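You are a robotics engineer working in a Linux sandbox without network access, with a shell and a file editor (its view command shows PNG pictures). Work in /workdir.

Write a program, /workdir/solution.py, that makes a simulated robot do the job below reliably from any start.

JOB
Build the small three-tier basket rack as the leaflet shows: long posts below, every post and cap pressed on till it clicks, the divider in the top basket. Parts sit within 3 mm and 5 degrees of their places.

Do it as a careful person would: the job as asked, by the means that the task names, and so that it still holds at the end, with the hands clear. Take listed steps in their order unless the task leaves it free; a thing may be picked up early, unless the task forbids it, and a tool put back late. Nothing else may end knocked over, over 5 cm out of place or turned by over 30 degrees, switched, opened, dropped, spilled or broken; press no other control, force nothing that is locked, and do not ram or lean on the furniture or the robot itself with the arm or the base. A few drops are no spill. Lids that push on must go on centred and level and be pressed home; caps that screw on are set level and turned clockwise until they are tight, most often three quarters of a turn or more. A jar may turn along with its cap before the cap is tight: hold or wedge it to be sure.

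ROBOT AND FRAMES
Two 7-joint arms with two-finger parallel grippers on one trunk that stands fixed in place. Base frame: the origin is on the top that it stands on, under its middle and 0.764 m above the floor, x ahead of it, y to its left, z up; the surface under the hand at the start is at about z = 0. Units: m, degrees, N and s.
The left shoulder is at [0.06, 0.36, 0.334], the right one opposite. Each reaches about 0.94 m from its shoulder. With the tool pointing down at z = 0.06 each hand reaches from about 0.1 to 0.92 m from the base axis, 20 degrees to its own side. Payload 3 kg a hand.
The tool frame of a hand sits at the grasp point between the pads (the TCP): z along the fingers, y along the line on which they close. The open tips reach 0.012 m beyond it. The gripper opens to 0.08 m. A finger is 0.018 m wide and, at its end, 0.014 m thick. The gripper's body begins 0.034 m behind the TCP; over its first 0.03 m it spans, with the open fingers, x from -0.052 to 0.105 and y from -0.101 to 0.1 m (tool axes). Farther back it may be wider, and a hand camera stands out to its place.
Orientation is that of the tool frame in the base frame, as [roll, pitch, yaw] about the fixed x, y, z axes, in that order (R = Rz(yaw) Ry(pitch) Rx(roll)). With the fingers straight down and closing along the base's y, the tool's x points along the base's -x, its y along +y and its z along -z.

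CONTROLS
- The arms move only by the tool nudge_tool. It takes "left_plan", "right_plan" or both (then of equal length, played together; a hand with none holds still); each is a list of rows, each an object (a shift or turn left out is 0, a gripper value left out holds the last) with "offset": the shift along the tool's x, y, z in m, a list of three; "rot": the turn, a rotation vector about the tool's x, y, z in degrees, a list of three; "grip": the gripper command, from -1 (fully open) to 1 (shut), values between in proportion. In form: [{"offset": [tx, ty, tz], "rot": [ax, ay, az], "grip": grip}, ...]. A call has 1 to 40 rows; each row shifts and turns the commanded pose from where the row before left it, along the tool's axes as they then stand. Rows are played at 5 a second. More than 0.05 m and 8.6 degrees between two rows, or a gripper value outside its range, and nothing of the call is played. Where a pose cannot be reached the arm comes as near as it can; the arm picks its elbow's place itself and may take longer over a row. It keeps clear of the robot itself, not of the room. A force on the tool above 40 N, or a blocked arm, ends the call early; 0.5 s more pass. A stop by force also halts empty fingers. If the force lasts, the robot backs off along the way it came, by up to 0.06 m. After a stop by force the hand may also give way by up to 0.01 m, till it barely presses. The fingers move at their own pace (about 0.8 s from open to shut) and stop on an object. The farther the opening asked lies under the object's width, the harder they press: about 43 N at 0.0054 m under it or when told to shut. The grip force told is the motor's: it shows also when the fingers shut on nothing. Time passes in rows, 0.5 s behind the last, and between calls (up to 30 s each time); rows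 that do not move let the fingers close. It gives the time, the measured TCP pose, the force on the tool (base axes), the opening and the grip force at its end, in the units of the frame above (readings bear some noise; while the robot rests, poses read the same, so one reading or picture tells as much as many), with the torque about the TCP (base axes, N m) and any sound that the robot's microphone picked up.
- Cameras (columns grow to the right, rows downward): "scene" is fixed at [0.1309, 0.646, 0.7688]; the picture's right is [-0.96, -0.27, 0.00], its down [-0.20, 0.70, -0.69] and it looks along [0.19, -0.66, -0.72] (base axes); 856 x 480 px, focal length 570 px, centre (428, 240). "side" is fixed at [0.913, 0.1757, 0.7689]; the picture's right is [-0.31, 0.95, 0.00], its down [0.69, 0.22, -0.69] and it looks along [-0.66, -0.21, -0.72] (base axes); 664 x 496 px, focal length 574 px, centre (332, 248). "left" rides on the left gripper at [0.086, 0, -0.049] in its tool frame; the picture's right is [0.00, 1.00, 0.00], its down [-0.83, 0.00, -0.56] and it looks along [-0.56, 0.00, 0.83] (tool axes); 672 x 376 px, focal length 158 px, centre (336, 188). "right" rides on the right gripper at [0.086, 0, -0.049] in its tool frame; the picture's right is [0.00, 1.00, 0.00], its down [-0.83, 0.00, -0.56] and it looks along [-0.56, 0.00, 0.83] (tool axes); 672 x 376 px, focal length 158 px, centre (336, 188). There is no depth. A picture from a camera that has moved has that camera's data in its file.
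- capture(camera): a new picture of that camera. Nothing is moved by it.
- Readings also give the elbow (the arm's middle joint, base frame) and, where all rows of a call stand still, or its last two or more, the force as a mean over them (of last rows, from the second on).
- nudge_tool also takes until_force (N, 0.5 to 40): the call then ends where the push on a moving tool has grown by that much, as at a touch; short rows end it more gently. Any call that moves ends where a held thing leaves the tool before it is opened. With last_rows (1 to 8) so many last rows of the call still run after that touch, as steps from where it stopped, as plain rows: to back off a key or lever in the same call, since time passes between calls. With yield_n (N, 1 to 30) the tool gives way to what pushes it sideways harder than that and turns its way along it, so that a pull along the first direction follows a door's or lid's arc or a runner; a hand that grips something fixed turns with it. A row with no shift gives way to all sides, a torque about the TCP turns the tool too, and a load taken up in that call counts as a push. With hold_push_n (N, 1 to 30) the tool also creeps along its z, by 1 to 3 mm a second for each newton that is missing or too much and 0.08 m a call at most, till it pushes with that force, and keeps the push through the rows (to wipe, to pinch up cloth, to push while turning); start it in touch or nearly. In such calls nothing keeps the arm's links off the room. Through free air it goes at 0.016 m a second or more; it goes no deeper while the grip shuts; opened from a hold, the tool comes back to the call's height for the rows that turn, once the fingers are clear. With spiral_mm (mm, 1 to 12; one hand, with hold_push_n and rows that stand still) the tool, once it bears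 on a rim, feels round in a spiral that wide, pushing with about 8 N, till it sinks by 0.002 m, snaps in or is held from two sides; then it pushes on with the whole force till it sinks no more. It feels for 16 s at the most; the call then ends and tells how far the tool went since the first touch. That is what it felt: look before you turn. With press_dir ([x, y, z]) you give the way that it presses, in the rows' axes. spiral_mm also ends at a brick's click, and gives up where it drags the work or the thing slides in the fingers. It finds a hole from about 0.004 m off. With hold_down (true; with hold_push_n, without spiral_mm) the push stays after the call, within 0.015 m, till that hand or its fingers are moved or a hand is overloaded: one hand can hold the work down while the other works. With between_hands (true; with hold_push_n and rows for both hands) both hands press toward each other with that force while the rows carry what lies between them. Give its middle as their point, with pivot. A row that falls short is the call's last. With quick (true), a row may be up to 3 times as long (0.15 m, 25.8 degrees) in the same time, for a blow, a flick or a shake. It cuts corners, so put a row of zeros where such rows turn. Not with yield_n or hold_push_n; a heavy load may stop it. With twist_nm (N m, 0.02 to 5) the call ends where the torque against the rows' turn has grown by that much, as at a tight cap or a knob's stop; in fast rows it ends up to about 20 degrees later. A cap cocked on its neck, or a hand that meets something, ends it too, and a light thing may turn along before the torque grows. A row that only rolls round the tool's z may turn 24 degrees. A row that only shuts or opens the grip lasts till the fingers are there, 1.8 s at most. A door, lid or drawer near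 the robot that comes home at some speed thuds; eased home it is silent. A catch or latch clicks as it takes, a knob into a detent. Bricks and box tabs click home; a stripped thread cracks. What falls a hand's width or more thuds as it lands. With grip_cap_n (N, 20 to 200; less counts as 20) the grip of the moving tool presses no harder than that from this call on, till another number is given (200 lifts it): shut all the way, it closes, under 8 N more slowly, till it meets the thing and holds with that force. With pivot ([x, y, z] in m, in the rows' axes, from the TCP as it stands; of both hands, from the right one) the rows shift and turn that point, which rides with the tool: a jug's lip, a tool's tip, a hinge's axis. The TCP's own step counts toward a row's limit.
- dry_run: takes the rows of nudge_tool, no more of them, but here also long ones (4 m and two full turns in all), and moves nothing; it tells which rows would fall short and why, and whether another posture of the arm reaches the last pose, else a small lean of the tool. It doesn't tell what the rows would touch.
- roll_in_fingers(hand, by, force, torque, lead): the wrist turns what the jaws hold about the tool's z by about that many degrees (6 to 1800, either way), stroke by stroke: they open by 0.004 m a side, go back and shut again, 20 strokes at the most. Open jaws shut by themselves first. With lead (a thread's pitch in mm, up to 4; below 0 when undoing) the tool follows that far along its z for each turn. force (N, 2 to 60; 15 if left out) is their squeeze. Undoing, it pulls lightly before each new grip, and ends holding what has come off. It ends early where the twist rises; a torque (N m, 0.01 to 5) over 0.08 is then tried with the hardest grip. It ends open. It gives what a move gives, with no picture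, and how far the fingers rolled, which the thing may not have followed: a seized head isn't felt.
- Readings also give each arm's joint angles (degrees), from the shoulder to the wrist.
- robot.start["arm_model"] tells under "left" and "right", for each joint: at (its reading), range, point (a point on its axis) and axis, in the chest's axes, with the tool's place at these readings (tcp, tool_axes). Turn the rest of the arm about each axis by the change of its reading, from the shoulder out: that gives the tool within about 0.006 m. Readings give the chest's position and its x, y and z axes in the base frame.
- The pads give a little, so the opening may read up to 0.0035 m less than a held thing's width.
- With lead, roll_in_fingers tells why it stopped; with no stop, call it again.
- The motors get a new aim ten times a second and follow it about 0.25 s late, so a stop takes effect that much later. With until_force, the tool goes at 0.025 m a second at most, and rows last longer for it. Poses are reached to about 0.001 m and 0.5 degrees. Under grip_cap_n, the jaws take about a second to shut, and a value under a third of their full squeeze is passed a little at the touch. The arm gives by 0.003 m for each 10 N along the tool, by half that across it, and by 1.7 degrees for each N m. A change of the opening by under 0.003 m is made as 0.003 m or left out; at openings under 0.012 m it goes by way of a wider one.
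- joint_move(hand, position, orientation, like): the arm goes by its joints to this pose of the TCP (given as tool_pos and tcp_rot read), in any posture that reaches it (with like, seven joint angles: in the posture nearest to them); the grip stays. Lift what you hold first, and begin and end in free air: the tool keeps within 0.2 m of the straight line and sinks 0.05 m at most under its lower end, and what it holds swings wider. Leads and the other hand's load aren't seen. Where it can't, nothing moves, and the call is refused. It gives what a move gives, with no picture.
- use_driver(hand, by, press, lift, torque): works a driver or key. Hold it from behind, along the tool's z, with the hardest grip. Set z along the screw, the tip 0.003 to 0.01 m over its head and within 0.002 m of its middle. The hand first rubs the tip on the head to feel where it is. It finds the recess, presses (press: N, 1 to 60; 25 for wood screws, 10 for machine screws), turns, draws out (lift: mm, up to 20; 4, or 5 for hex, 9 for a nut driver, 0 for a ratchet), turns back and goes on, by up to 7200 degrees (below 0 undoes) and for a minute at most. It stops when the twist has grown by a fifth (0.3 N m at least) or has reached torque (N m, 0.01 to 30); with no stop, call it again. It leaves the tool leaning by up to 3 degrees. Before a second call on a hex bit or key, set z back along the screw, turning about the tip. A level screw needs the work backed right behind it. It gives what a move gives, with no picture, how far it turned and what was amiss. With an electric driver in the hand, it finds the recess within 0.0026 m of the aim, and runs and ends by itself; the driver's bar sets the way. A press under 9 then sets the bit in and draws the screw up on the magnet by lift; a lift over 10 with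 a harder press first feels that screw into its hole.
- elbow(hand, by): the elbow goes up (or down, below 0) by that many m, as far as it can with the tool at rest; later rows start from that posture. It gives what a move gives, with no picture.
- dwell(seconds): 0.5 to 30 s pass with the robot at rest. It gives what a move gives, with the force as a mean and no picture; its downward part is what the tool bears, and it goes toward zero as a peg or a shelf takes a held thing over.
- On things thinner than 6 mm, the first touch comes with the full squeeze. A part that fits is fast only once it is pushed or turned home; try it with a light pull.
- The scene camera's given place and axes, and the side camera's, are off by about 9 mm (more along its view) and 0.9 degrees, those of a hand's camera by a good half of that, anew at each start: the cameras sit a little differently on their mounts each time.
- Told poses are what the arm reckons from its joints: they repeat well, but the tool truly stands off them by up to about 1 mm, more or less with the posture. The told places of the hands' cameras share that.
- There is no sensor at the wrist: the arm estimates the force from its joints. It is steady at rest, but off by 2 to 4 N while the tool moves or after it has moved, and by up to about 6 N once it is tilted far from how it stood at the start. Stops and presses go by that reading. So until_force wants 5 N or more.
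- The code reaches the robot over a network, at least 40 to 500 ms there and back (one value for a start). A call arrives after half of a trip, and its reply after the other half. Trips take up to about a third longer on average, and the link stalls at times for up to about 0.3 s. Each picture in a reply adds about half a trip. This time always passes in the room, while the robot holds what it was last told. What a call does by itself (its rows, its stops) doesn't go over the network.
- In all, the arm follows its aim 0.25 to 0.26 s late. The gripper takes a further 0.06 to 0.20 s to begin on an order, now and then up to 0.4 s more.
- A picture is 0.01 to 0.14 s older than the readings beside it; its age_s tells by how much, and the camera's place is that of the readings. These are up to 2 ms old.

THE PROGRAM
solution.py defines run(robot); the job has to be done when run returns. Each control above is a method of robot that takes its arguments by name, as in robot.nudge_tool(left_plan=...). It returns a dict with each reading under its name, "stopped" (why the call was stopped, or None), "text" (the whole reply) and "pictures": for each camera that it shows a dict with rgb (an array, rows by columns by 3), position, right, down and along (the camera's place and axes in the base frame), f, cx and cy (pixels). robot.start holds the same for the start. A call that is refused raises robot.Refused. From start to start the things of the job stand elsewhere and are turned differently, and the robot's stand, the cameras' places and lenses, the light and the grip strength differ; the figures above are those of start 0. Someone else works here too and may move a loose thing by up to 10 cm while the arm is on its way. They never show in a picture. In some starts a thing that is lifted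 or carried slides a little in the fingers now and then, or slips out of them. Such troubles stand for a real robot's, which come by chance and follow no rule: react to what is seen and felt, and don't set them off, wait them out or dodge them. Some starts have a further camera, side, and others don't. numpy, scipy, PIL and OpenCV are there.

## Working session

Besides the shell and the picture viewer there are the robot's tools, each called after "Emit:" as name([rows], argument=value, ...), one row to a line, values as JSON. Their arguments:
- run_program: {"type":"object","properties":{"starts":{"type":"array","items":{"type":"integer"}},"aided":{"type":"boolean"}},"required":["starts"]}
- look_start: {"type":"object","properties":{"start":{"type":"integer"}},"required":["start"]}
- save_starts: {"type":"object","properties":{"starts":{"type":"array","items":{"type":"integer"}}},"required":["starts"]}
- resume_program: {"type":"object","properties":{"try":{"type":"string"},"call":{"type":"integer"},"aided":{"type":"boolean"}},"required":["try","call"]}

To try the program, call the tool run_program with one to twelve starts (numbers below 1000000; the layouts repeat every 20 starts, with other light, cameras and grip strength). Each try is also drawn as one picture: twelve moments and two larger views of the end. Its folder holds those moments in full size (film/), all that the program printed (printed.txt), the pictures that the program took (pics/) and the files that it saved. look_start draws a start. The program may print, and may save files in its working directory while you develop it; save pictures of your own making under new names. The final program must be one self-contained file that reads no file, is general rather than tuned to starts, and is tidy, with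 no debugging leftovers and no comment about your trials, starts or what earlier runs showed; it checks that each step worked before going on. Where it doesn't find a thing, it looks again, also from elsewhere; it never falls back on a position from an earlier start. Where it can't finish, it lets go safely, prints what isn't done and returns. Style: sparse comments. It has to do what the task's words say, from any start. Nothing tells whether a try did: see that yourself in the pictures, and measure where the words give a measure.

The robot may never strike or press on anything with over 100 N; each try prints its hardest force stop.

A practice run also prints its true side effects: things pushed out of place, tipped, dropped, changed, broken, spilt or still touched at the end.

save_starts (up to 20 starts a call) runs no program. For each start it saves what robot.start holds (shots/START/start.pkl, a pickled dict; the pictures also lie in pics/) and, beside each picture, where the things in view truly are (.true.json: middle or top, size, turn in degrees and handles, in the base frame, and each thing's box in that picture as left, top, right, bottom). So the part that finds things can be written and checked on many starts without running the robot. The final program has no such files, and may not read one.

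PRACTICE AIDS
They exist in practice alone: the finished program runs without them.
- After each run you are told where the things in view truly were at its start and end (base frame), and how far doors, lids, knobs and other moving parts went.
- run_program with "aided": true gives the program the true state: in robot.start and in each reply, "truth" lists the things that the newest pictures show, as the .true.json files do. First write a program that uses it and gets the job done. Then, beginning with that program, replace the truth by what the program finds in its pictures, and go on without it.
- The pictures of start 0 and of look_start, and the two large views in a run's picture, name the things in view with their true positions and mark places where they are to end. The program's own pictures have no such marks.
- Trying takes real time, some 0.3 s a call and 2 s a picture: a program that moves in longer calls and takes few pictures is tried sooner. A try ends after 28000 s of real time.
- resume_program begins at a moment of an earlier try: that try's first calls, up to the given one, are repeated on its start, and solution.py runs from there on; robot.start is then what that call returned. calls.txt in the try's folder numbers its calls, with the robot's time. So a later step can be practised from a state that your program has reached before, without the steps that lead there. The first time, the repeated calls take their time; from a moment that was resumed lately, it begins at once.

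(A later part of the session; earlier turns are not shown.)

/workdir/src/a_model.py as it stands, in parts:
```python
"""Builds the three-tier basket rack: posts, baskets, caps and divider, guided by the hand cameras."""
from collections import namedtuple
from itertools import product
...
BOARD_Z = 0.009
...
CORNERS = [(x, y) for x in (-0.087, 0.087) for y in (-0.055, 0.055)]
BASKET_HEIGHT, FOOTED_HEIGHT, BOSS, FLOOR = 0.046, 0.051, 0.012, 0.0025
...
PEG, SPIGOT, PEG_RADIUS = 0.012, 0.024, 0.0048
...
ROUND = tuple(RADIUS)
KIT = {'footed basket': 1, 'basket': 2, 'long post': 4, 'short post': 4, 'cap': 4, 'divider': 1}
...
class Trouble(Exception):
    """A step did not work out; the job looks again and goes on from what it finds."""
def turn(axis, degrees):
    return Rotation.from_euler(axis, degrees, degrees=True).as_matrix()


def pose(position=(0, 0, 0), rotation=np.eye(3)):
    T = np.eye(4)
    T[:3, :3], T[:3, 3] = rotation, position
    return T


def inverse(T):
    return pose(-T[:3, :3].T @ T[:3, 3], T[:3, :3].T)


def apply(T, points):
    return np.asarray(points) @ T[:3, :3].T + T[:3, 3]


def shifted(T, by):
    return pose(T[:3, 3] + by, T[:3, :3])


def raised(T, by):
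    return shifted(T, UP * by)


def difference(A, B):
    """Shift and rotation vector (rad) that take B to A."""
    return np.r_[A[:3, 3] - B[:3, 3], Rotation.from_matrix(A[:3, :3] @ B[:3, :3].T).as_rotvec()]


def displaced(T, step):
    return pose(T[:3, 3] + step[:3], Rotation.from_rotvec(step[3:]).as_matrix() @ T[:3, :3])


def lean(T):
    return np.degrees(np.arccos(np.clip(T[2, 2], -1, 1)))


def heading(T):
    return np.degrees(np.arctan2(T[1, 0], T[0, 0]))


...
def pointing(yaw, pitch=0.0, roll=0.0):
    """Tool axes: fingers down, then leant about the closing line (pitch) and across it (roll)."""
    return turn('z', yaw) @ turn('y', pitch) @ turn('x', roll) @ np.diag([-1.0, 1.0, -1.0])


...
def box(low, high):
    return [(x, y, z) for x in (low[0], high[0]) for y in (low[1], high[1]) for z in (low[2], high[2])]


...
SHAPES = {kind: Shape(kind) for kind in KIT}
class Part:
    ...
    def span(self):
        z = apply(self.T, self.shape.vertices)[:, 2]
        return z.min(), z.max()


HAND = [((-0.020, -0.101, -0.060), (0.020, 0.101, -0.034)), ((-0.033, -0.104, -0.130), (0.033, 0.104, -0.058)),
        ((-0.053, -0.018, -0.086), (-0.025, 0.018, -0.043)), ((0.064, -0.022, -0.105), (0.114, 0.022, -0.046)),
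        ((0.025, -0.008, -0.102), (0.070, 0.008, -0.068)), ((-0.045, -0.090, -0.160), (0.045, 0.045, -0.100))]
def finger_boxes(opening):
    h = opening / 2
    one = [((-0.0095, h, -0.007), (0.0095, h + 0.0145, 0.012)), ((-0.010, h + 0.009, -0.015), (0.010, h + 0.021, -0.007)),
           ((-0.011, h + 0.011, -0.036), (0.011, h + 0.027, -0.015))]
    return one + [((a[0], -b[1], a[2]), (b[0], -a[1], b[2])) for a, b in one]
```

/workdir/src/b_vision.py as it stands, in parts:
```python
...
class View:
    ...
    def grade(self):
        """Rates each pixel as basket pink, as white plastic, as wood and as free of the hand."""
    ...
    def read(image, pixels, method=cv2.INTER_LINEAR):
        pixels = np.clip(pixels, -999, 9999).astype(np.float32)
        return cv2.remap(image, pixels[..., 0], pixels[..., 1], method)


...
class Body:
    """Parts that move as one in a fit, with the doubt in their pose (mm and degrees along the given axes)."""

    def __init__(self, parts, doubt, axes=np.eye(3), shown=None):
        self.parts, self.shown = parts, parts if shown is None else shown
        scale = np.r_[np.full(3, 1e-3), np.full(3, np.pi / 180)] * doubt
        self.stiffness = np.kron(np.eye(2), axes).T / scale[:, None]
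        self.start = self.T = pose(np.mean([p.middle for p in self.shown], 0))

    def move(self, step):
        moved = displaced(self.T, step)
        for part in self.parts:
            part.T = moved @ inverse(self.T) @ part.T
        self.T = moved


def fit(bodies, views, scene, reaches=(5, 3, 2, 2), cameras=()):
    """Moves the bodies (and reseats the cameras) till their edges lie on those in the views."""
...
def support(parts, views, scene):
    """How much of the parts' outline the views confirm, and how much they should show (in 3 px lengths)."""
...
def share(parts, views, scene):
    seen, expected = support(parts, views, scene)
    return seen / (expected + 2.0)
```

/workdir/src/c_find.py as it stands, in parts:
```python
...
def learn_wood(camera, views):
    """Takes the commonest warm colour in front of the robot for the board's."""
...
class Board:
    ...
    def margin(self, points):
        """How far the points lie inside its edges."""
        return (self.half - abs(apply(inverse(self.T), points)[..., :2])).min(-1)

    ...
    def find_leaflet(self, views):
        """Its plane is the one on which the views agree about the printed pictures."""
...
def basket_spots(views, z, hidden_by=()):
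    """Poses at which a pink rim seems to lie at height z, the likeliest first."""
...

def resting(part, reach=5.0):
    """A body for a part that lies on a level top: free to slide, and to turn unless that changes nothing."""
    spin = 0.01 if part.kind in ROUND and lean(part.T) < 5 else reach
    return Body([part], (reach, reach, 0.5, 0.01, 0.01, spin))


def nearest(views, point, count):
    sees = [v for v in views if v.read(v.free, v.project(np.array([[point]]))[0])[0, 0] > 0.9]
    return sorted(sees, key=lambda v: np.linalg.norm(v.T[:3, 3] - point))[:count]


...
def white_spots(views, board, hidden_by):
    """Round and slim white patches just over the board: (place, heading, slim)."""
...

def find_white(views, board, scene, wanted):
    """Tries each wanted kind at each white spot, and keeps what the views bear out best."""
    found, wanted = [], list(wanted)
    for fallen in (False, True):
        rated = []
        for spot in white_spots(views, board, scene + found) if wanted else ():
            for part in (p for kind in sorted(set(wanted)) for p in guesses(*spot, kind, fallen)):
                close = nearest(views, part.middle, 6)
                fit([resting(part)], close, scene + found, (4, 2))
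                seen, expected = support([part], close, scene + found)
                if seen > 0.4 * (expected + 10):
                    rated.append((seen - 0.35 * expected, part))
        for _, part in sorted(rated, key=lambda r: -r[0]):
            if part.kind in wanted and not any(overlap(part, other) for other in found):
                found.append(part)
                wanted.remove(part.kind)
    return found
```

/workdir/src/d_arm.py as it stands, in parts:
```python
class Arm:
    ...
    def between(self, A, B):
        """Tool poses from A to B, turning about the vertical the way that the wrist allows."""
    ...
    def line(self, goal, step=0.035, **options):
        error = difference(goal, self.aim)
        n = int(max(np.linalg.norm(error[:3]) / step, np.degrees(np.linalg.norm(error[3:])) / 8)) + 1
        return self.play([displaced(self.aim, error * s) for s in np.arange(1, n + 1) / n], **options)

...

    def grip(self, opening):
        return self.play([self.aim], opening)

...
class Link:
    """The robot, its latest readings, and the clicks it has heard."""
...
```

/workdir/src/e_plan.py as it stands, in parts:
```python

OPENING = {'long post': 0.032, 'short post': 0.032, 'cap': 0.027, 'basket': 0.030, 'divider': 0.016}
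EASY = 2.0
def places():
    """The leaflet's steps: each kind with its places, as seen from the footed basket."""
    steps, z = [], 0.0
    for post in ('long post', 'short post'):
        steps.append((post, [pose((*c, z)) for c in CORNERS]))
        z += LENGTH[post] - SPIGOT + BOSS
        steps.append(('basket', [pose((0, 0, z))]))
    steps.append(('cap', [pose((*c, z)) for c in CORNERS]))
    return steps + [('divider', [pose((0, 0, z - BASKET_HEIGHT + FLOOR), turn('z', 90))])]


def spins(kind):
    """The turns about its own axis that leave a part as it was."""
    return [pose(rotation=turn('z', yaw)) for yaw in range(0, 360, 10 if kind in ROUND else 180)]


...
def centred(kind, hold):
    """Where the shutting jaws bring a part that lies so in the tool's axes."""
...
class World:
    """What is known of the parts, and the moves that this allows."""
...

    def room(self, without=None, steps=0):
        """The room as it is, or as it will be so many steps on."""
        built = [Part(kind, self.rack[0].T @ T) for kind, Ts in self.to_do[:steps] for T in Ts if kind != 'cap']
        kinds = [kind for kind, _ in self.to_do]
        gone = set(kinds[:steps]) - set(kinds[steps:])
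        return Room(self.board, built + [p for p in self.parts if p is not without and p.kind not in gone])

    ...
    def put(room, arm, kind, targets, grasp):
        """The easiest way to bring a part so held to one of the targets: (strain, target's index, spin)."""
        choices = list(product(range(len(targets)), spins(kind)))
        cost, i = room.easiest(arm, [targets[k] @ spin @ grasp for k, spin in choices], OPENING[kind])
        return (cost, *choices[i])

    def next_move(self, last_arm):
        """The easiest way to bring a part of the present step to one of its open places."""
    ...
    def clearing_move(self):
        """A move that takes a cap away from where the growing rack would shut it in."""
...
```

```bash
cd /workdir && python3 - <<'EOF'
s=open('src/b_vision.py').read()
s=s.replace('''    def __init__(self, parts, doubt, axes=np.eye(3), shown=None):
        self.parts, self.shown = parts, parts if shown is None else shown
        scale = np.r_[np.full(3, 1e-3), np.full(3, np.pi / 180)] * doubt
        self.stiffness = np.kron(np.eye(2), axes).T / scale[:, None]
        self.start = self.T = pose(np.mean([p.middle for p in self.shown], 0))
''','''    def __init__(self, parts, doubt, frame=None, shown=None):
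        self.parts, self.shown = parts, parts if shown is None else shown
        self.start = self.T = pose(parts[0].middle) if frame is None else frame
        scale = np.r_[np.full(3, 1e-3), np.full(3, np.pi / 180)] * doubt
        self.stiffness = np.kron(np.eye(2), self.T[:3, :3]).T / scale[:, None]
''')
s=s.replace("(mm and degrees along the given axes)","(mm and degrees, about the given frame)")
open('src/b_vision.py','w').write(s)
s=open('src/d_arm.py').read()
s=s.replace('''    def grip(self, opening):''','''    def settle(self, goal, within):
        """Steers to the goal, making up for the joints' friction."""
        for gain in (1.0, 1.0, 0.8, 0.6, 0.8, 0.6, 0.8):
            error = difference(goal, self.T)
            if np.linalg.norm(error * (1, 1, 0.4, 0.05, 0.05, 0.05)) < within:
                break
            if not self.line(displaced(self.aim, error * gain), step=0.015):
                raise Trouble(f'the {self.name} hand met something')

    def sink(self, depth, force, step=0.004):
        """Goes straight down till it meets that force; False if it does."""
        return self.line(raised(self.aim, -depth), step=step, until_force=force)

    def grip(self, opening):''')
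open('src/d_arm.py','w').write(s)
EOF
cat > src/f_job.py <<'EOF'

GRIPPED = {'long post': 0.0148, 'short post': 0.0148, 'cap': 0.0177, 'basket': 0.009, 'divider': 0.003}
ENTRY = {'long post': PEG, 'short post': SPIGOT - BOSS, 'cap': SPIGOT - BOSS, 'basket': SPIGOT, 'divider': 0.030}
HOLD_DOUBT = {'long post': (1, 0.7, 1.5, 0.3, 2, 0.01), 'short post': (1, 0.7, 1.5, 0.3, 2, 0.01),
              'cap': (1, 0.7, 0.7, 0.3, 2, 0.01), 'basket': (3, 1.5, 2, 3, 3, 1), 'divider': (2, 0.7, 1.5, 0.5, 3, 0.5)}
SEARCH = [(0, 0), (0, 0), (1.2, 0), (-1.2, 0), (0, 1.2), (0, -1.2), (2.4, 0), (-2.4, 0)]
OVER_LOOSE = 0.125


class Job:
    def __init__(self, robot):
        self.link = Link(robot)
        self.world = World([Arm(self.link, 'left'), Arm(self.link, 'right')])
        self.arm = self.held = self.hold = None

    # Getting about

    def park(self, arm):
        arm.move(raised(arm.aim, max(0.42 - arm.aim[2, 3], 0.001)),
                 pose((0.40, 0.62 * arm.side, 0.5), pointing(30 * arm.side)))

    def use(self, arm):
        if arm is not self.arm:
            if self.arm:
                self.park(self.arm)
            self.arm = arm

    def route(self, goal, opening):
        """Up, across and down to the goal, by the lowest way that has room; None if there is none."""
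        start, room, load = self.arm.aim, self.world.room(self.held), None
        under = np.vstack([box(*b) for b in HAND + finger_boxes(opening)])
        if self.held:
            corners = apply(self.hold, self.held.shape.vertices)
            load, under = (corners.min(0), corners.max(0)), np.vstack([under, corners])
        step = difference(goal, start)
        if np.linalg.norm(step[:2]) < 0.012 and np.linalg.norm(step[3:]) < 0.15:
            return [goal]
        lowest = OVER_LOOSE - min((under @ T[2, :3]).min() for T in (start, goal))
        for z in np.arange(max(start[2, 3], goal[2, 3], lowest), 0.56, 0.025):
            first, second = raised(start, z - start[2, 3]), raised(goal, z - goal[2, 3])
            if np.isfinite(room.strain(self.arm, self.arm.between(first, second), opening, load, 0.012)).all():
                return [first, second, goal]
        return None

    def travel(self, goal, opening=None):
        way = self.route(goal, opening or self.arm.opening)
        if way is None:
            raise Trouble(f'no free way for the {self.arm.name} arm')
        self.arm.move(*way, opening=opening)

    # Looking

    def look_from(self, spot, yaw, pitch=0):
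        """A picture from over the spot, as low as there is room for; none if there is no room."""
        poses = [pose((*spot[:2], z), pointing(yaw, pitch)) for z in (0.18, 0.22, 0.27, 0.32, 0.37)]
        for goal, strain in zip(poses, self.world.room().strain(self.arm, poses, 0.08, spare=0.02)):
            if strain < 3 and self.route(goal, 0.08):
                self.travel(goal, 0.08)
                return [self.arm.look()]
        return []

    def tour(self, arm):
        """Pictures of the board's middle and of the end that is far from this arm, from all sides."""
        self.use(arm)
        far, middle, near = apply(self.world.board.T, [(0.03, -0.22 * arm.side, 0), (0.02, 0, 0), (-0.03, 0, 0)])
        yaws = np.array([30, -90, -210]) * arm.side
        stops = [(far, yaw) for yaw in yaws] + [(middle, yaw) for yaw in yaws[::-1]] + [(middle, 0, 30), (near, 0, -15)]
        return [view for stop in stops for view in self.look_from(*stop)]

    def first_survey(self):
        """Finds the board and the baskets, and calibrates both hand cameras on them."""
        world, views = self.world, []
        for arm in world.arms:
            self.park(arm)
        self.use(world.arms[0])
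        for y in (0.2, 0.0, -0.2):
            self.arm.move(pose((0.38, y, 0.38), pointing(0, 25)), opening=0.08)
            views.append(self.arm.look())
        learn_wood(self.arm.camera, views)
        world.board, views = Board(views), []
        for arm in world.arms:
            seen = self.tour(arm)
            learn_wood(arm.camera, seen)
            views += seen
        spots = [T for T in basket_spots(views, 0.057) if world.board.margin(T[:3, 3]) > -0.03]
        if len(spots) < 3:
            raise Trouble('not all baskets are in sight')
        baskets, cameras = [Part('basket', T) for T in spots[:3]], [arm.camera for arm in world.arms]
        fit([Body([b], (10, 10, 4, 0.5, 0.5, 5)) for b in baskets], views, baskets, (8, 5, 3, 2), cameras)
        baskets.sort(key=lambda b: -b.T[2, 3])
        baskets = [standing(kind, b.T) for kind, b in zip(('footed basket', 'basket', 'basket'), baskets)]
        fit([resting(b) for b in baskets], views, baskets, (3, 2, 2), cameras)
        for view in views:
            view.grade()
        world.board = Board(views)
        world.board.find_leaflet(views)
        world.rack, world.loose = baskets[:1], baskets[1:]
        self.update(views)

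    def track_rack(self, views, others=(), reaches=(5, 3, 2, 2)):
        rack = self.world.rack
        level = standing('footed basket', rack[0].T).T @ inverse(rack[0].T)
        for part in rack:
            part.T = level @ part.T
        fit([Body(rack, (4, 4, 0.7, 0.25, 0.25, 2)), *others], views, self.world.parts, reaches)

    def update(self, views):
        """Brings what is known of the parts into line with the views."""
        world = self.world
        self.track_rack(views)
        if share(world.rack, views, world.parts) < 0.35:
            self.refind_rack(views)
        for part in list(world.loose):
            close = nearest(views, part.middle, 6)
            fit([resting(part)], close, world.parts, (4, 2, 2))
            seen, expected = support([part], close, world.parts)
            if expected > 15 and seen < 0.35 * expected:
                world.loose.remove(part)
        if 'basket' in world.missing():
            for T in basket_spots(views, BOARD_Z + BASKET_HEIGHT, [p for p in world.parts if p.shape.pink]):
                basket = Part('basket', T)
                fit([Body([basket], (10, 10, 3, 2, 2, 5))], views, world.parts, (8, 5, 3, 2))
                if 'basket' in world.missing() and share([basket], views, world.parts) > 0.45:
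                    world.loose.append(basket)
        wanted = [kind for kind in world.missing() if kind != 'basket']
        hidden_by = [p for p in world.parts if not p.shape.pink]
        world.loose += find_white(views, world.board, world.parts, hidden_by, wanted)

    def refind_rack(self, views):
        rack = self.world.rack
        top = max((p for p in rack if p.shape.pink), key=lambda p: p.T[2, 3])
        shape, best = [inverse(top.T) @ p.T for p in rack], (0.0, [p.T for p in rack])
        for spot, spin in product(basket_spots(views, top.T[2, 3]), spins('basket')):
            for part, T in zip(rack, shape):
                part.T = spot @ spin @ T
            self.track_rack(views, reaches=(8, 5, 3, 2))
            moved = difference(rack[0].T, best[1][0])
            sure = share(rack, views, rack) - 0.3 * np.linalg.norm(moved[:2]) - 0.01 * abs(moved[5])
            best = max(best, (sure, [p.T for p in rack]), key=lambda b: b[0])
        for part, T in zip(rack, best[1]):
            part.T = T
        if best[0] < 0.35:
            raise Trouble('the rack is not to be found')

    def survey(self):
        arms = sorted(self.world.arms, key=lambda arm: arm is not self.arm)
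        self.update([view for arm in arms for view in self.tour(arm)])

    # Taking and setting

    def take(self, move):
        arm, part, world = move.arm, move.part, self.world
        self.use(arm)
        for _ in range(3):
            goal, was = part.T @ move.grasp, part.middle
            self.travel(raised(goal, part.span[1] + 0.026 - goal[2, 3]), OPENING[part.kind])
            view = arm.look()
            fit([resting(part)], [view], world.parts, (6, 4, 2, 2))
            if share([part], [view], world.parts) < 0.3:
                raise Trouble(f'the {part.kind} is no longer where it was')
            if np.linalg.norm(part.middle - was) < 0.004:
                break
        goal = part.T @ move.grasp
        arm.settle(raised(goal, arm.T[2, 3] - goal[2, 3] - 0.008), 0.0008)
        if not arm.sink(arm.T[2, 3] - goal[2, 3], 9):
            raise Trouble(f'the fingers met something at the {part.kind}')
        arm.settle(goal, 0.0008)
        arm.grip(0)
        self.held, self.hold = part, centred(part.kind, inverse(arm.T) @ part.T)
        self.check_grip()
        if not arm.line(raised(arm.aim, 0.03), step=0.01):
            raise Trouble(f'the {part.kind} is caught')

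    def check_grip(self):
        if abs(self.arm.opening - GRIPPED[self.held.kind]) > min(0.003, GRIPPED[self.held.kind] / 2):
            raise Trouble(f'the {self.held.kind} is not in the fingers')

    def sight(self):
        """Measures the held part and the rack in one picture."""
        self.check_grip()
        view, part = self.arm.look(), self.held
        part.T = view.tool @ self.hold
        self.track_rack([view], [Body([part], HOLD_DOUBT[part.kind], view.tool)])
        self.hold = inverse(view.tool) @ part.T
        return view

    def let_go(self):
        arm, part = self.arm, self.held
        part.T = arm.T @ self.hold
        arm.line(arm.T)
        arm.grip(OPENING[part.kind])
        self.held = None
        arm.line(raised(arm.aim, part.span[1] + 0.035 - arm.T[2, 3]), step=0.012)

    def stand(self, spot):
        """Stands the held part on the board."""
        arm, part, world = self.arm, self.held, self.world
        cost, _, spin = world.put(world.room(part), arm, part.kind, [spot], inverse(self.hold))
        goal = spot @ spin @ inverse(self.hold)
        self.travel(raised(goal, 0.02))
        self.check_grip()
        arm.sink(0.016, 8)
        arm.sink(0.006, 5, step=0.001)
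        self.let_go()
        part.T = spot
        view = arm.look()
        fit([resting(part)], [view], world.parts, (6, 4, 2, 2))
        if share([part], [view], world.parts) < 0.3:
            raise Trouble(f'the {part.kind} does not stand where it was put')

    def mount(self):
        """Brings the held part to one of its open places and pushes it home."""
        arm, part, world = self.arm, self.held, self.world
        kind, slots = world.to_do[0]
        targets = [world.rack[0].T @ T for T in slots]
        cost, k, spin = world.put(world.room(part), arm, kind, targets, inverse(self.hold))

        def tool(height):
            return raised(world.rack[0].T @ slots[k] @ spin, height) @ inverse(self.hold)

        self.travel(tool(ENTRY[kind] + 0.02))
        for offset in SEARCH:
            view = self.sight()
            if share(world.rack, [view], world.parts) < 0.25:
                raise Trouble('the rack is no longer where it was')
            aside = arm.T[:3, :2] @ offset * (1e-3, 1e-3, 0)
            arm.settle(shifted(tool(ENTRY[kind] + 0.010), aside), 0.001)
            arm.settle(shifted(tool(ENTRY[kind] + 0.003), aside), 0.0004)
            arm.sink(0.008, 6, step=0.0006)
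            if arm.T[2, 3] < tool(ENTRY[kind] - 0.003)[2, 3]:
                break
            arm.line(tool(ENTRY[kind] + 0.02), step=0.008)
        else:
            raise Trouble(f'the {kind} does not go on')
        clicks, snaps = self.link.clicks, kind in ROUND
        arm.sink(arm.T[2, 3] - tool(0)[2, 3], 10, step=0.0015)
        for _ in range(8 if snaps else 1):
            if self.link.clicks == clicks:
                arm.sink(0.0015, 35, step=0.0015)
        if snaps and self.link.clicks == clicks:
            raise Trouble(f'the {kind} did not click')
        self.let_go()
        part.T = world.rack[0].T @ slots.pop(k) @ spin
        world.loose.remove(part)
        world.rack.append(part)
        if not slots:
            world.to_do.pop(0)
        self.track_rack([arm.look()])

    def step(self):
        world = self.world
        kind, slots = world.to_do[0]
        move = world.clearing_move() if len(slots) == len(CORNERS) else None
        if move:
            self.take(move)
            return self.stand(move.target)
        move = world.next_move(self.arm)
        if not move:
            raise Trouble(f'no {kind} is within reach')
        self.take(move)
        self.mount()

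    def build(self):
        self.first_survey()
        while self.world.to_do:
            self.step()
        self.park(self.arm)


def run(robot):
    Job(robot).build()
EOF
python3 - <<'EOF'
s=open('/workdir/src/c_find.py').read()
s=s.replace("def find_white(views, board, scene, wanted):","def find_white(views, board, scene, hidden_by, wanted):").replace("white_spots(views, board, scene + found)","white_spots(views, board, hidden_by + found)")
s=s.replace("def resting(part",'''def standing(kind, T):
    """A basket that stands level on the board, about at that pose."""
    return Part(kind, pose((*T[:2, 3], BOARD_Z + SHAPES[kind].height), turn('z', heading(T))))


def resting(part''')
open('/workdir/src/c_find.py','w').write(s)
s=open('/workdir/src/e_plan.py').read()
s=s.replace('''    def room(self, without''','''    def missing(self):
        return list((Counter(KIT) - Counter(p.kind for p in self.parts)).elements())

    def room(self, without''')
open('/workdir/src/e_plan.py','w').write(s)
s=open('/workdir/src/a_model.py').read()
s=s.replace("import namedtuple","import Counter, namedtuple")
open('/workdir/src/a_model.py','w').write(s)
EOF
cat > tail.py <<'EOF'

# ---- development logging (not part of the final program)
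import pickle, traceback, time as _time
np.set_printoptions(precision=2, suppress=True, linewidth=200)
_log = []; _views = []; _S = {'n': 0, 'job': None}
def log(*a):
    with open('log.txt', 'a') as f: print(*a, file=f)
def _mm(v): return np.round(np.asarray(v) * 1000, 1)
def _d(A, B):
    d = difference(A, B); return np.r_[d[:3] * 1000, np.degrees(d[3:])].round(1)
_call = Link.call
def call(self, control, **k):
    r = _call(self, control, **k); _S['n'] += 1
    h = k.get('hand') or ('left' if 'left_plan' in k else 'right')
    odd = [l for l in r['text'].splitlines() if ':' not in l or not (l.startswith(('left_', 'right_', 'chest', 'time', 'truth', 'things')))]
    log(f"  #{_S['n']} t{r['time']:.0f} {h[0]}{len(k.get(h + '_plan', []))} {_mm(r[h + '_tool_pos'])} F{np.round(r[h + '_ft_force'], 1)} w{r[h + '_gripper_width'] * 1000:.1f}",
        f"u{k['until_force']}" if 'until_force' in k else '', np.round(r[h + '_joint angles']).astype(int) if len(k.get(h + '_plan', [])) > 6 and 'until_force' not in k else '', ' | '.join(odd)[:200])
    return r
Link.call = call
_look = Arm.look
def look(self):
    b = self.bias.copy(); rob = self.link.robot; cap = rob.capture; got = []
    class P:
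        def capture(s, **k): got.append(cap(**k)); return got[0]
    self.link.robot = P()
    try: v = _look(self)
    finally: self.link.robot = rob
    _S['n'] += 1; v.n = _S['n']; v.hand = self.name; v.truth = got[0].get('truth'); v.opening = self.opening; _S['view'] = v
    log(f"  #{_S['n']} look {self.name} bias{_mm(self.bias)}")
    return v
Arm.look = look
def _snap(tag):
    j = _S['job']; v = _S.get('view')
    if v is None or j.world.board is None: return
    rec = dict(tag=tag, n=v.n, hand=v.hand, opening=v.opening, seat=v.camera.seat.copy(), wood=v.camera.wood, truth=v.truth, told=v.told,
               parts=[(p.kind, p.T.copy(), 'rack' if p in j.world.rack else 'held' if p is j.held else 'loose') for p in j.world.parts],
               board=dict(vars(j.world.board)), to_do=[(k, list(T)) for k, T in j.world.to_do], hold=j.hold, calls=_S['n'])
    with open('snaps.pkl', 'ab') as f: pickle.dump(rec, f)
def _wrap(name, after=None):
    f = getattr(Job, name)
    def g(self, *a, **k):
        _S['job'] = self; t = _time.process_time()
        info = ''
        if a and isinstance(a[0], Move):
            m = a[0]; T = m.part.T @ m.grasp
            info = f'{m.part.kind} {_mm(m.part.middle)} {m.arm.name} cost {m.cost:.1f} yaw {np.degrees(np.arctan2(-T[0, 1], T[1, 1])):.0f} pitch {np.degrees(np.arcsin(-T[2, 0])):.0f}'
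        if name != 'sight': log(f'{name} {info}')
        hold = self.hold
        try: r = f(self, *a, **k)
        except Trouble as e:
            log(f'TROUBLE in {name}: {e}'); _snap(name + ' trouble'); raise
        if after: after(self, hold, r)
        _snap(name)
        return r
    setattr(Job, name, g)
def _sighted(j, hold, v):
    P = j.world.parts
    log(f'  sight hold change {_d(j.hold, hold)} rack {_mm(j.world.rack[0].T[:3, 3])} {heading(j.world.rack[0].T):.1f} lean {lean(j.world.rack[0].T):.1f} share held {share([j.held], [v], P):.2f} rack {share(j.world.rack, [v], P):.2f}')
def _listed(j, *_):
    log('  parts', [(p.kind, _mm(p.middle).round().astype(int).tolist(), round(lean(p.T))) for p in j.world.loose], 'missing', j.world.missing())
for _n, _a in (('first_survey', None), ('update', _listed), ('take', None), ('stand', None), ('mount', None), ('sight', _sighted), ('let_go', None), ('recover', None)):
    if hasattr(Job, _n): _wrap(_n, _a)
_run = run
def run(robot):
    try: _run(robot)
    except Exception:
        log(traceback.format_exc()); print(traceback.format_exc()[-600:])
    print('cpu', round(_time.process_time()), 'calls', _S['n'])
EOF
cat > mk.sh <<'EOF'
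#!/bin/sh
cd /workdir; cat src/*.py tail.py $@ > solution.py; python3 -m py_compile solution.py && echo built
EOF
chmod +x mk.sh; ./mk.sh
```

```text
built
```

Emit:
run_program(starts=[0], aided=true)

```text
start 0: the program ran to its end; ended at 276 s after 132 calls; force stops 0; side effects: rack long1 is still touched; picture: runs/008_start0/film.png
truly, at the start (base frame, m): small footed basket middle [0.31, 0.02, 0.041], turned -90.0 degrees; small basket middle [0.41, 0.265, 0.032], turned -90.0 degrees; small basket middle [0.41, -0.225, 0.032], turned -90.0 degrees; basket divider middle [0.45, -0.04, 0.035], turned -90.0 degrees; long post middle [0.26, 0.185, 0.06], turned -90.0 degrees; long post middle [0.26, 0.235, 0.06], turned -90.0 degrees; long post middle [0.26, 0.285, 0.06], turned -90.0 degrees; long post middle [0.26, 0.335, 0.06], turned -90.0 degrees; short post middle [0.26, -0.145, 0.05], turned -90.0 degrees; short post middle [0.26, -0.195, 0.05], turned -90.0 degrees; short post middle [0.26, -0.245, 0.05], turned -90.0 degrees; short post middle [0.26, -0.295, 0.05], turned -90.0 degrees; post cap middle [0.43, -0.087, 0.02], turned 64.0 degrees; post cap middle [0.505, 0.167, 0.02], turned 63.0 degrees; post cap middle [0.479, 0.107, 0.02], turned -170.0 degrees; post cap middle [0.306, 0.217, 0.02], turned -78.0 degrees
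truly, at the end (base frame, m): small footed basket middle [0.327, 0.039, 0.081], turned -81.0 degrees; small basket middle [0.41, 0.265, 0.032], turned -90.0 degrees; small basket middle [0.41, -0.225, 0.032], turned -90.0 degrees; basket divider middle [0.45, -0.04, 0.035], turned -90.0 degrees; long post middle [0.335, 0.16, 0.113], turned 20.0 degrees; long post middle [0.259, 0.108, 0.096], turned 2.0 degrees; long post middle [0.26, 0.285, 0.06], turned -90.0 degrees; long post middle [0.26, 0.335, 0.06], turned -90.0 degrees; short post middle [0.26, -0.145, 0.05], turned -90.0 degrees; short post middle [0.26, -0.195, 0.05], turned -90.0 degrees; short post middle [0.26, -0.245, 0.05], turned -90.0 degrees; short post middle [0.26, -0.295, 0.05], turned -90.0 degrees; post cap middle [0.479, 0.019, 0.02], turned -15.0 degrees; post cap middle [0.505, 0.167, 0.02], turned 63.0 degrees; post cap middle [0.479, 0.107, 0.02], turned -170.0 degrees; post cap middle [0.306, 0.217, 0.02], turned -78.0 degrees
Traceback (most recent call last):
  File "solution.py", line 1277, in run
    try: _run(robot)
         ~~~~^^^^^^^
  File "solution.py", line 1212, in run
    Job(robot).build()
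    ~~~~~~~~~~~~~~~~^^
  File "solution.py", line 1207, in build
    self.step()
    ~~~~~~~~~^^
  File "solution.py", line 1202, in step
    self.mount()
    ~~~~~~~~~~^^
  File "solution.py", line 1261, in g
    try: r = f(self, *a, **k)
             ~^^^^^^^^^^^^^^^
  File "solution.py", line 1182, in mount
    raise Trouble(f'the {kind} did not click')
<run_path>.Trouble: the long post did not click

cpu 36 calls 132
```

```bash
cd /workdir && sed -n '/parts/,$p' runs/008_start0/log.txt | cut -c1-190 | head -120; grep -n "^  #" runs/008_start0/log.txt | head -30 | cut -c1-170
```

```text
  parts [('basket', [411, 265, 33], 0), ('basket', [411, -224, 32], 0), ('divider', [450, -39, 36], 0), ('long post', [261, 185, 61], 0), ('short post', [261, -144, 51], 0), ('long post', [2
take cap [430.5 -86.1  21.3] right cost 1.1 yaw 110 pitch -0
  #42 t106 r22 [430.4 -87.3  57.1] F[ 0.7 -1.7  0.1] w27.0  [-37  49  65 138 -72  46 -26] right joints allow a turn about the tool's z of: [240.0, -180.0]
  #43 look right bias[0.3 0.1 0.5]
  #44 t107 r1 [430.5 -87.3  49.5] F[ 0.5 -1.7  1.3] w27.0   right joints allow a turn about the tool's z of: [240.0, -180.0]
  #45 t109 r6 [430.2 -87.2  28.3] F[-0.2 -0.5  1. ] w27.0 u9  right joints allow a turn about the tool's z of: [240.0, -180.0]
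  #46 t110 r1 [430.2 -87.2  28.3] F[ 0.1 -0.6  1. ] w17.7   right joints allow a turn about the tool's z of: [240.0, -180.0]
  #47 t112 r4 [429.6 -87.2  58. ] F[ 0.3 -1.1  1. ] w17.7   right joints allow a turn about the tool's z of: [240.0, -180.0]
stand 
  #48 t116 r19 [480.4  18.7  46.5] F[ 0.  -0.6  1.4] w17.7  [ -8  47  48 118 -55  42  57] right joints allow a turn about the tool's z of: [130.0, -270.0]
  #49 t118 r5 [481.   18.9  31. ] F[0.  0.  1.4] w17.7 u8  right joints allow a turn about the tool's z of: [130.0, -270.0]
  #50 t119 r6 [481.   18.8  28.3] F[ 0.5 -0.9  1.4] w17.7 u5  right joints allow a turn about the tool's z of: [130.0, -270.0] | stopped in row 6 (right hand): the force on the tool changed 
let_go 
  #51 t120 r1 [481.1  18.7  28.3] F[ 0.6 -1.   1.2] w17.7   right joints allow a turn about the tool's z of: [130.0, -270.0]
  #52 t121 r1 [481.   18.7  28.2] F[ 0.7 -1.   0.8] w26.7   right joints allow a turn about the tool's z of: [130.0, -270.0]
  #53 t122 r4 [480.5  18.9  67.1] F[-0.4 -2.2 -1.4] w26.7   right joints allow a turn about the tool's z of: [130.0, -270.0]
  #54 look right bias[0.1 0.2 0.4]
take cap [482.2  17.7  20.2] left cost 0.8 yaw 10 pitch -0
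  #55 t134 r31 [ 397.4 -620.9  498.3] F[-1.9 -1.6  0.4] w26.7  [-123   66  130  113  -49  112   38] right joints allow a turn about the tool's z of: [100.0, -260.0]
  #56 t142 l33 [482.1  18.8  54.1] F[-2.9  1.7  0.9] w27.3  [-12  42  48 124 -54  38  84] left joints allow a turn about the tool's z of: [300.0, -110.0]
  #57 t143 l1 [481.3  17.5  57.3] F[ 0.1  0.6 -0.4] w27.3   left joints allow a turn about the tool's z of: [300.0, -110.0]
  #58 look left bias[0.6 0.4 0.1]
  #59 t144 l1 [482.5  18.   49.9] F[-1.   0.3  1.7] w27.3   left joints allow a turn about the tool's z of: [300.0, -110.0]
  #60 t145 l1 [481.6  17.   49.2] F[ 1.  -0.4 -0.4] w27.3   left joints allow a turn about the tool's z of: [300.0, -110.0]
  #61 t147 l7 [482.2  16.7  23.5] F[-0.6  0.3  1.9] w27.3 u9  left joints allow a turn about the tool's z of: [300.0, -110.0]
  #62 t147 l1 [481.8  17.7  24.1] F[-1.2  0.4  0.8] w27.3   left joints allow a turn about the tool's z of: [300.0, -110.0]
  #63 t148 l1 [481.9  17.8  24.5] F[-0.1  0.5  0.3] w17.7   left joints allow a turn about the tool's z of: [300.0, -110.0]
  #64 t150 l4 [481.   17.7  54.1] F[-0.1  0.5 -1.8] w17.7   left joints allow a turn about the tool's z of: [300.0, -110.0]
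stand 
  #65 t152 l9 [479.3  19.4  44.6] F[-0.6  1.2  0.7] w17.7  [-10  42  45 124 -53  36  94] left joints allow a turn about the tool's z of: [310.0, -100.0]
  #66 t154 l5 [480.1  19.4  28.7] F[-1.6  0.7  2.5] w17.7 u8  left joints allow a turn about the tool's z of: [310.0, -100.0]
  #67 t156 l6 [480.2  19.6  24.5] F[-1.9 -0.8  1.8] w17.7 u5  left joints allow a turn about the tool's z of: [310.0, -100.0] | stopped in row 6 (left hand): the force on the tool changed by
let_go 
  #68 t156 l1 [480.2  19.5  24.5] F[-2.  -0.9  1.6] w17.7   left joints allow a turn about the tool's z of: [310.0, -100.0]
  #69 t158 l1 [480.2  19.5  24.5] F[-1.9 -0.9  2.8] w26.7   left joints allow a turn about the tool's z of: [310.0, -100.0]
  #70 t159 l4 [479.7  19.9  65.8] F[-0.6 -0.7 -2.1] w26.7   left joints allow a turn about the tool's z of: [310.0, -100.0]
  #71 look left bias[0.5 0.8 0.1]
take cap [481.2  20.6  20.1] left cost 0.8 yaw 10 pitch -0
  #72 t166 l9 [480.3  19.9  56.7] F[-0.8  1.8  0.8] w26.7  [-11  41  47 124 -52  38  85] left joints allow a turn about the tool's z of: [300.0, -110.0]
  #73 look left bias[0.8 0.6 0. ]
  #74 t167 l1 [481.   19.8  48.8] F[-0.7  0.5  1. ] w26.7   left joints allow a turn about the tool's z of: [300.0, -110.0]
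  #75 t169 l7 [480.8  19.4  23.7] F[-2.   0.8  2.1] w26.7 u9  left joints allow a turn about the tool's z of: [300.0, -110.0]
  #76 t170 l1 [480.8  19.3  23.8] F[-2.1  0.8  2.2] w17.4   left joints allow a turn about the tool's z of: [300.0, -110.0]
  #77 t172 l4 [480.5  19.7  53.8] F[ 0.8 -0.2 -2. ] w17.4   left joints allow a turn about the tool's z of: [300.0, -110.0]
stand 
  #78 t172 l2 [479.8  19.4  43.5] F[-1.8  0.6  0. ] w17.4   left joints allow a turn about the tool's z of: [300.0, -110.0]
  #79 t174 l5 [479.6  19.   27.3] F[-0.8  0.2  2.1] w17.4 u8  left joints allow a turn about the tool's z of: [300.0, -110.0]
  #80 t176 l6 [479.5  19.   24.1] F[-2.4  0.   2.1] w17.4 u5  left joints allow a turn about the tool's z of: [300.0, -110.0] | stopped in row 6 (left hand): the force on the tool changed by
let_go 
  #81 t177 l1 [479.5  19.   24.1] F[-2.4  0.1  2. ] w17.4   left joints allow a turn about the tool's z of: [300.0, -110.0]
  #82 t178 l1 [479.2  19.5  24.1] F[-3.1  0.9  1.3] w27.3   left joints allow a turn about the tool's z of: [300.0, -110.0]
  #83 t179 l4 [479.8  19.6  66.7] F[-1.1  0.4 -0.6] w27.3   left joints allow a turn about the tool's z of: [300.0, -110.0]
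  #84 look left bias[ 0.4  0.5 -0.3]
take long post [260.7 185.2  60.9] right cost 1.8 yaw -110 pitch -0
  #85 t192 l30 [400.1 621.7 499.4] F[-1.2 -0.1  0.7] w27.3  [-120   68  130  112  -51  114   40] left joints allow a turn about the tool's z of: [260.0, -100.0]
  #86 t201 r40 [259.2 185.  404.1] F[ 0.5 -0.8  0.1] w31.9  [   2   65  108   99  -62  102 -142] right joints allow a turn about the tool's z of: [290.0, -70.0]
  #87 t204 r9 [259.2 186.7 141.8] F[ 0.8 -1.7  0.4] w31.9  [   0   78   86  114  -81   82 -137] right joints allow a turn about the tool's z of: [260.0, -70.0]
  #88 t205 r1 [261.2 185.  137.3] F[ 0.7 -1.2  0.3] w31.9   right joints allow a turn about the tool's z of: [260.0, -70.0]
  #89 look right bias[-0.1  0.2  0.4]
  #90 t206 r1 [259.9 185.  129. ] F[-0.3 -1.9  0.4] w31.9   right joints allow a turn about the tool's z of: [260.0, -70.0]
  #91 t208 r12 [260.4 185.   83.6] F[ 0.  -0.8  0.4] w31.9 u9  right joints allow a turn about the tool's z of: [250.0, -70.0]
  #92 t210 r1 [260.6 185.   83.6] F[ 1.1 -1.   0.5] w14.8   right joints allow a turn about the tool's z of: [250.0, -70.0]
  #93 t211 r4 [260.3 185.2 113.5] F[-0.3 -1.4 -0.2] w14.8   right joints allow a turn about the tool's z of: [330.0, -70.0]
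mount 
  #94 t220 r39 [366.2 107.2 164.6] F[ 1.4 -0.9  0.4] w14.8  [-13  48  75 121 -57  59 113] right joints allow a turn about the tool's z of: [30.0, -330.0]
  #95 look right bias[0.1 0.3 0.5]
  sight hold change [ 1.7  0.1 -1.   0.1  0.5 -0. ] rack [310.4  20.3  60.1] 90.0 lean 0.2 share held 0.84 rack 0.93
  #96 t220 r1 [366.4 105.8 154.9] F[ 1.2 -0.4  0.2] w14.8   right joints allow a turn about the tool's z of: [30.0, -330.0]
  #97 t221 r1 [366.5 106.4 148.1] F[ 0.5 -0.6  0.9] w14.8   right joints allow a turn about the tool's z of: [30.0, -330.0]
  #98 t225 r14 [366.1 106.9 139.6] F[ 0.8 -1.1  0. ] w14.8 u6  right joints allow a turn about the tool's z of: [30.0, -330.0]
  #99 t226 r5 [367.  107.  135.4] F[ 0.9 -0.9  4.5] w14.8 u10  right joints allow a turn about the tool's z of: [30.0, -330.0]
  #100 t227 r2 [367.5 107.6 135. ] F[ 1.4 -0.4  6.4] w14.8 u35  right joints allow a turn about the tool's z of: [30.0, -330.0]
  #101 t228 r2 [368.  108.4 134.3] F[1.4 0.4 7.6] w14.8 u35  right joints allow a turn about the tool's z of: [30.0, -330.0]
  #102 t229 r2 [367.9 108.4 134. ] F[ 0.7 -1.  11.6] w14.8 u35  right joints allow a turn about the tool's z of: [30.0, -330.0] | heard: snap
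let_go 
  #103 t230 r1 [368.8 108.  134.4] F[-0.5 -2.2  2.5] w14.8   right joints allow a turn about the tool's z of: [30.0, -330.0]
  #104 t231 r1 [369.1 107.8 133.3] F[ 0.1 -1.3 -0.3] w31.9   right joints allow a turn about the tool's z of: [30.0, -330.0]
  #105 t233 r6 [368.7 107.8 197.7] F[ 0.2  0.  -0.9] w31.9   right joints allow a turn about the tool's z of: [30.0, -330.0]
  #106 look right bias[0.2 0.1 0.5]
take long post [260.5 235.1  60.8] right cost 1.8 yaw -110 pitch -0
  #107 t242 r38 [261.2 234.6 137. ] F[ 1.6 -1.4  0.1] w31.9  [   8   79   84  104  -81   82 -139] right joints allow a turn about the tool's z of: [260.0, -70.0]
  #108 look right bias[-0.   0.3  0.5]
  #109 t243 r1 [260.  234.8 129.1] F[ 1.3 -1.2  0. ] w31.9   right joints allow a turn about the tool's z of: [260.0, -70.0]
  #110 t246 r12 [260.3 235.   83.7] F[0.  0.9 0.1] w31.9 u9  right joints allow a turn about the tool's z of: [260.0, -70.0]
  #111 t247 r1 [260.3 235.   83.6] F[0.  0.9 0.3] w14.8   right joints allow a turn about the tool's z of: [260.0, -70.0]
  #112 t248 r4 [259.7 234.7 113.5] F[ 0.7 -0.4  0.8] w14.8   right joints allow a turn about the tool's z of: [260.0, -70.0]
mount 
  #113 t256 r38 [259.1 108.1 165.7] F[-0.2 -0.9  0.6] w14.8  [-10  39  78 132 -51  52 113] right joints allow a turn about the tool's z of: [30.0, -330.0]
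  #114 look right bias[ 0.1 -0.   0.2]
  sight hold change [ 3.   0.3 -3.1 -0.2  1.3 -0. ] rack [312.3  21.   59.2] 88.7 lean 0.2 share held 0.75 rack 0.83
  #115 t257 r1 [260.9 108.9 151.5] F[-1.2 -0.8  0.6] w14.8   right joints allow a turn about the tool's z of: [20.0, -330.0]
  #116 t258 r1 [259.5 110.  146.3] F[-1.  -0.6  3.9] w14.8   right joints allow a turn about the tool's z of: [20.0, -330.0]
  #117 t259 r1 [259.5 109.  146.3] F[-2.   0.6  6.1] w14.8   right joints allow a turn about the tool's z of: [20.0, -330.0]
  #118 t260 r1 [261.  109.1 145. ] F[-2.2  0.4  6.8] w14.8   right joints allow a turn about the tool's z of: [20.0, -330.0]
  #119 t260 r1 [260.8 109.2 144.5] F[-1.6 -0.5  5. ] w14.8   right joints allow a turn about the tool's z of: [20.0, -330.0]
  #120 t261 r1 [259.9 108.4 144.6] F[-1.3 -0.8  4.2] w14.8   right joints allow a turn about the tool's z of: [20.0, -330.0]
  #121 t262 r1 [259.9 108.4 144.5] F[-1.2 -0.7  4.2] w14.8   right joints allow a turn about the tool's z of: [20.0, -330.0]
  #122 t263 r1 [260.9 109.1 144.5] F[-1.2 -0.7  3.5] w14.8   right joints allow a turn about the tool's z of: [20.0, -330.0]
  #123 t266 r14 [261.2 108.4 136.7] F[-0.9 -0.9  2.6] w14.8 u6  right joints allow a turn about the tool's z of: [20.0, -330.0]
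  #124 t268 r5 [261.2 108.5 129.2] F[-0.7 -1.3  2.4] w14.8 u10  right joints allow a turn about the tool's z of: [30.0, -330.0]
  #125 t269 r2 [261.  108.6 128.8] F[-0.9 -1.2  2.8] w14.8 u35  right joints allow a turn about the tool's z of: [30.0, -330.0]
  #126 t270 r2 [260.3 108.7 127.8] F[-1.1 -0.3  6.3] w14.8 u35  right joints allow a turn about the tool's z of: [30.0, -330.0]
  #127 t271 r2 [260.4 108.9 127.6] F[-1.4 -0.8  9. ] w14.8 u35  right joints allow a turn about the tool's z of: [30.0, -330.0]
  #128 t272 r2 [260.7 109.4 127.4] F[-2.6 -0.8 11.4] w14.8 u35  right joints allow a turn about the tool's z of: [30.0, -330.0]
  #129 t273 r2 [260.2 110.  126.8] F[-2.8 -1.5 13. ] w14.8 u35  right joints allow a turn about the tool's z of: [30.0, -330.0]
  #130 t274 r2 [260.2 110.  126.3] F[-3.2 -0.6 15.7] w14.8 u35  right joints allow a turn about the tool's z of: [30.0, -330.0]
  #131 t274 r2 [259.6 110.5 125.6] F[-3.5  0.  17.2] w14.8 u35  right joints allow a turn about the tool's z of: [30.0, -330.0]
  #132 t276 r2 [261.7 107.7 118.8] F[ 1.3 -1.2  1.5] w15.1 u35  right joints allow a turn about the tool's z of: [30.0, -330.0]
TROUBLE in mount: the long post did not click
Traceback (most recent call last):
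  File "solution.py", line 1277, in run
    try: _run(robot)
         ~~~~^^^^^^^
  File "solution.py", line 1212, in run
    Job(robot).build()
    ~~~~~~~~~~~~~~~~^^
  File "solution.py", line 1207, in build
    self.step()
    ~~~~~~~~~^^
  File "solution.py", line 1202, in step
2:  #1 t3 l14 [400.2 620.6 500.3] F[-1.5 -0.3  0.7] w80.0  [-11 -25 -20 118  -9  86   1] left joints allow a turn about the tool's z of: [260.0, -130.0]
3:  #2 t7 r17 [ 399.5 -620.3  501.1] F[ 0.6 -1.3  1.2] w80.0  [-12 -25 -20 118  -8  86   0] right joints allow a turn about the tool's z of: [130.0, -260.0]
4:  #3 t11 l14 [379.8 200.  379.8] F[-0.4  1.3 -0.3] w80.0  [ 10 -21  10 130  11  94  17] left joints allow a turn about the tool's z of: [300.0, -110.0]
5:  #4 look left bias[1.  0.8 0. ]
6:  #5 t13 l7 [379.5  -1.  379.7] F[-1.5  1.3 -0.5] w80.0  [ 19  -2  23 112  17  89  38] left joints allow a turn about the tool's z of: [240.0, -80.0]
7:  #6 look left bias[0.6 0.6 0.1]
8:  #7 t15 l7 [ 380.2 -200.2  378.7] F[-0.6  0.7 -1.3] w80.0  [33 29 28 75  8 92 59] left joints allow a turn about the tool's z of: [300.0, -60.0]
9:  #8 look left bias[0.5 0.2 0.3]
10:  #9 t19 l15 [ 379.8 -194.3  178.2] F[-1.9  0.3  1.3] w80.0  [ 42  27  19 106 -12  49  98] left joints allow a turn about the tool's z of: [330.0, -30.0]
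11:  #10 look left bias[0.5 0.5 0.1]
12:  #11 t24 l19 [ 379.9 -194.9  178.7] F[-0.5  0.6  0.4] w80.0  [ 26  32  38 105 -25  52 -14] left joints allow a turn about the tool's z of: [210.0, -150.0]
13:  #12 look left bias[0.6 0.5 0.1]
14:  #13 t28 l19 [ 379.4 -194.8  178.3] F[-0.6 -0.1  0.9] w80.0  [  11   43   58  104  -43   58 -124] left joints allow a turn about the tool's z of: [90.0, -270.0]
15:  #14 look left bias[0.6 0.3 0.1]
16:  #15 t31 l10 [369.   25.4 179. ] F[-1.4 -0.4 -0.1] w80.0  [ -45   24   90  143  -37   43 -136] left joints allow a turn about the tool's z of: [90.0, -280.0]
17:  #16 look left bias[ 0.5  0.6 -0.3]
18:  #17 t35 l19 [369.2  25.1 179.1] F[-3.2 -0.3 -0.2] w80.0  [-55   4 101 145  -6  36 -38] left joints allow a turn about the tool's z of: [210.0, -160.0]
19:  #18 look left bias[ 0.5  0.4 -0.1]
20:  #19 t40 l19 [369.3  25.4 179.1] F[-0.3 -0.6  0.3] w80.0  [-64   2 111 145  -4  36  80] left joints allow a turn about the tool's z of: [330.0, -40.0]
21:  #20 look left bias[0.6 0.4 0.2]
22:  #21 t43 l11 [369.1  25.7 178.9] F[-0.3 -0.5 -0.4] w80.0  [-83 -19 122 127  35  73  17] left joints allow a turn about the tool's z of: [230.0, -120.0]
23:  #22 look left bias[0.4 0.4 0.1]
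24:  #23 t45 l9 [319.3  25.4 178.9] F[-0.2 -0.5  1.5] w80.0  [-79  11 130 154 -43  30  89] left joints allow a turn about the tool's z of: [310.0, -30.0]
25:  #24 look left bias[ 0.7  0.4 -0.1]
26:  #25 t52 l26 [399.  620.9 499. ] F[-2.3  0.6 -0.2] w80.0  [-116   73  132  112  -54  118   43] left joints allow a turn about the tool's z of: [260.0, -100.0]
27:  #26 t60 r37 [379.  244.1 180.5] F[ 0.6 -2.2 -0.1] w80.0  [ 28  41  42  93 -32  58 110] right joints allow a turn about the tool's z of: [10.0, -330.0]
28:  #27 look right bias[ 0.3 -0.2  0.7]
29:  #28 t64 r19 [379.7 243.6 179.9] F[-0.2 -1.4  1.4] w80.0  [ 16  52  60  92 -49  65  -2] right joints allow a turn about the tool's z of: [130.0, -210.0]
30:  #29 look right bias[0.3 0.2 0.4]
31:  #30 t69 r19 [379.5 243.7 179.8] F[-0.1 -1.7  0.8] w80.0  [  11   63   72   91  -62   74 -117] right joints allow a turn about the tool's z of: [250.0, -90.0]
```

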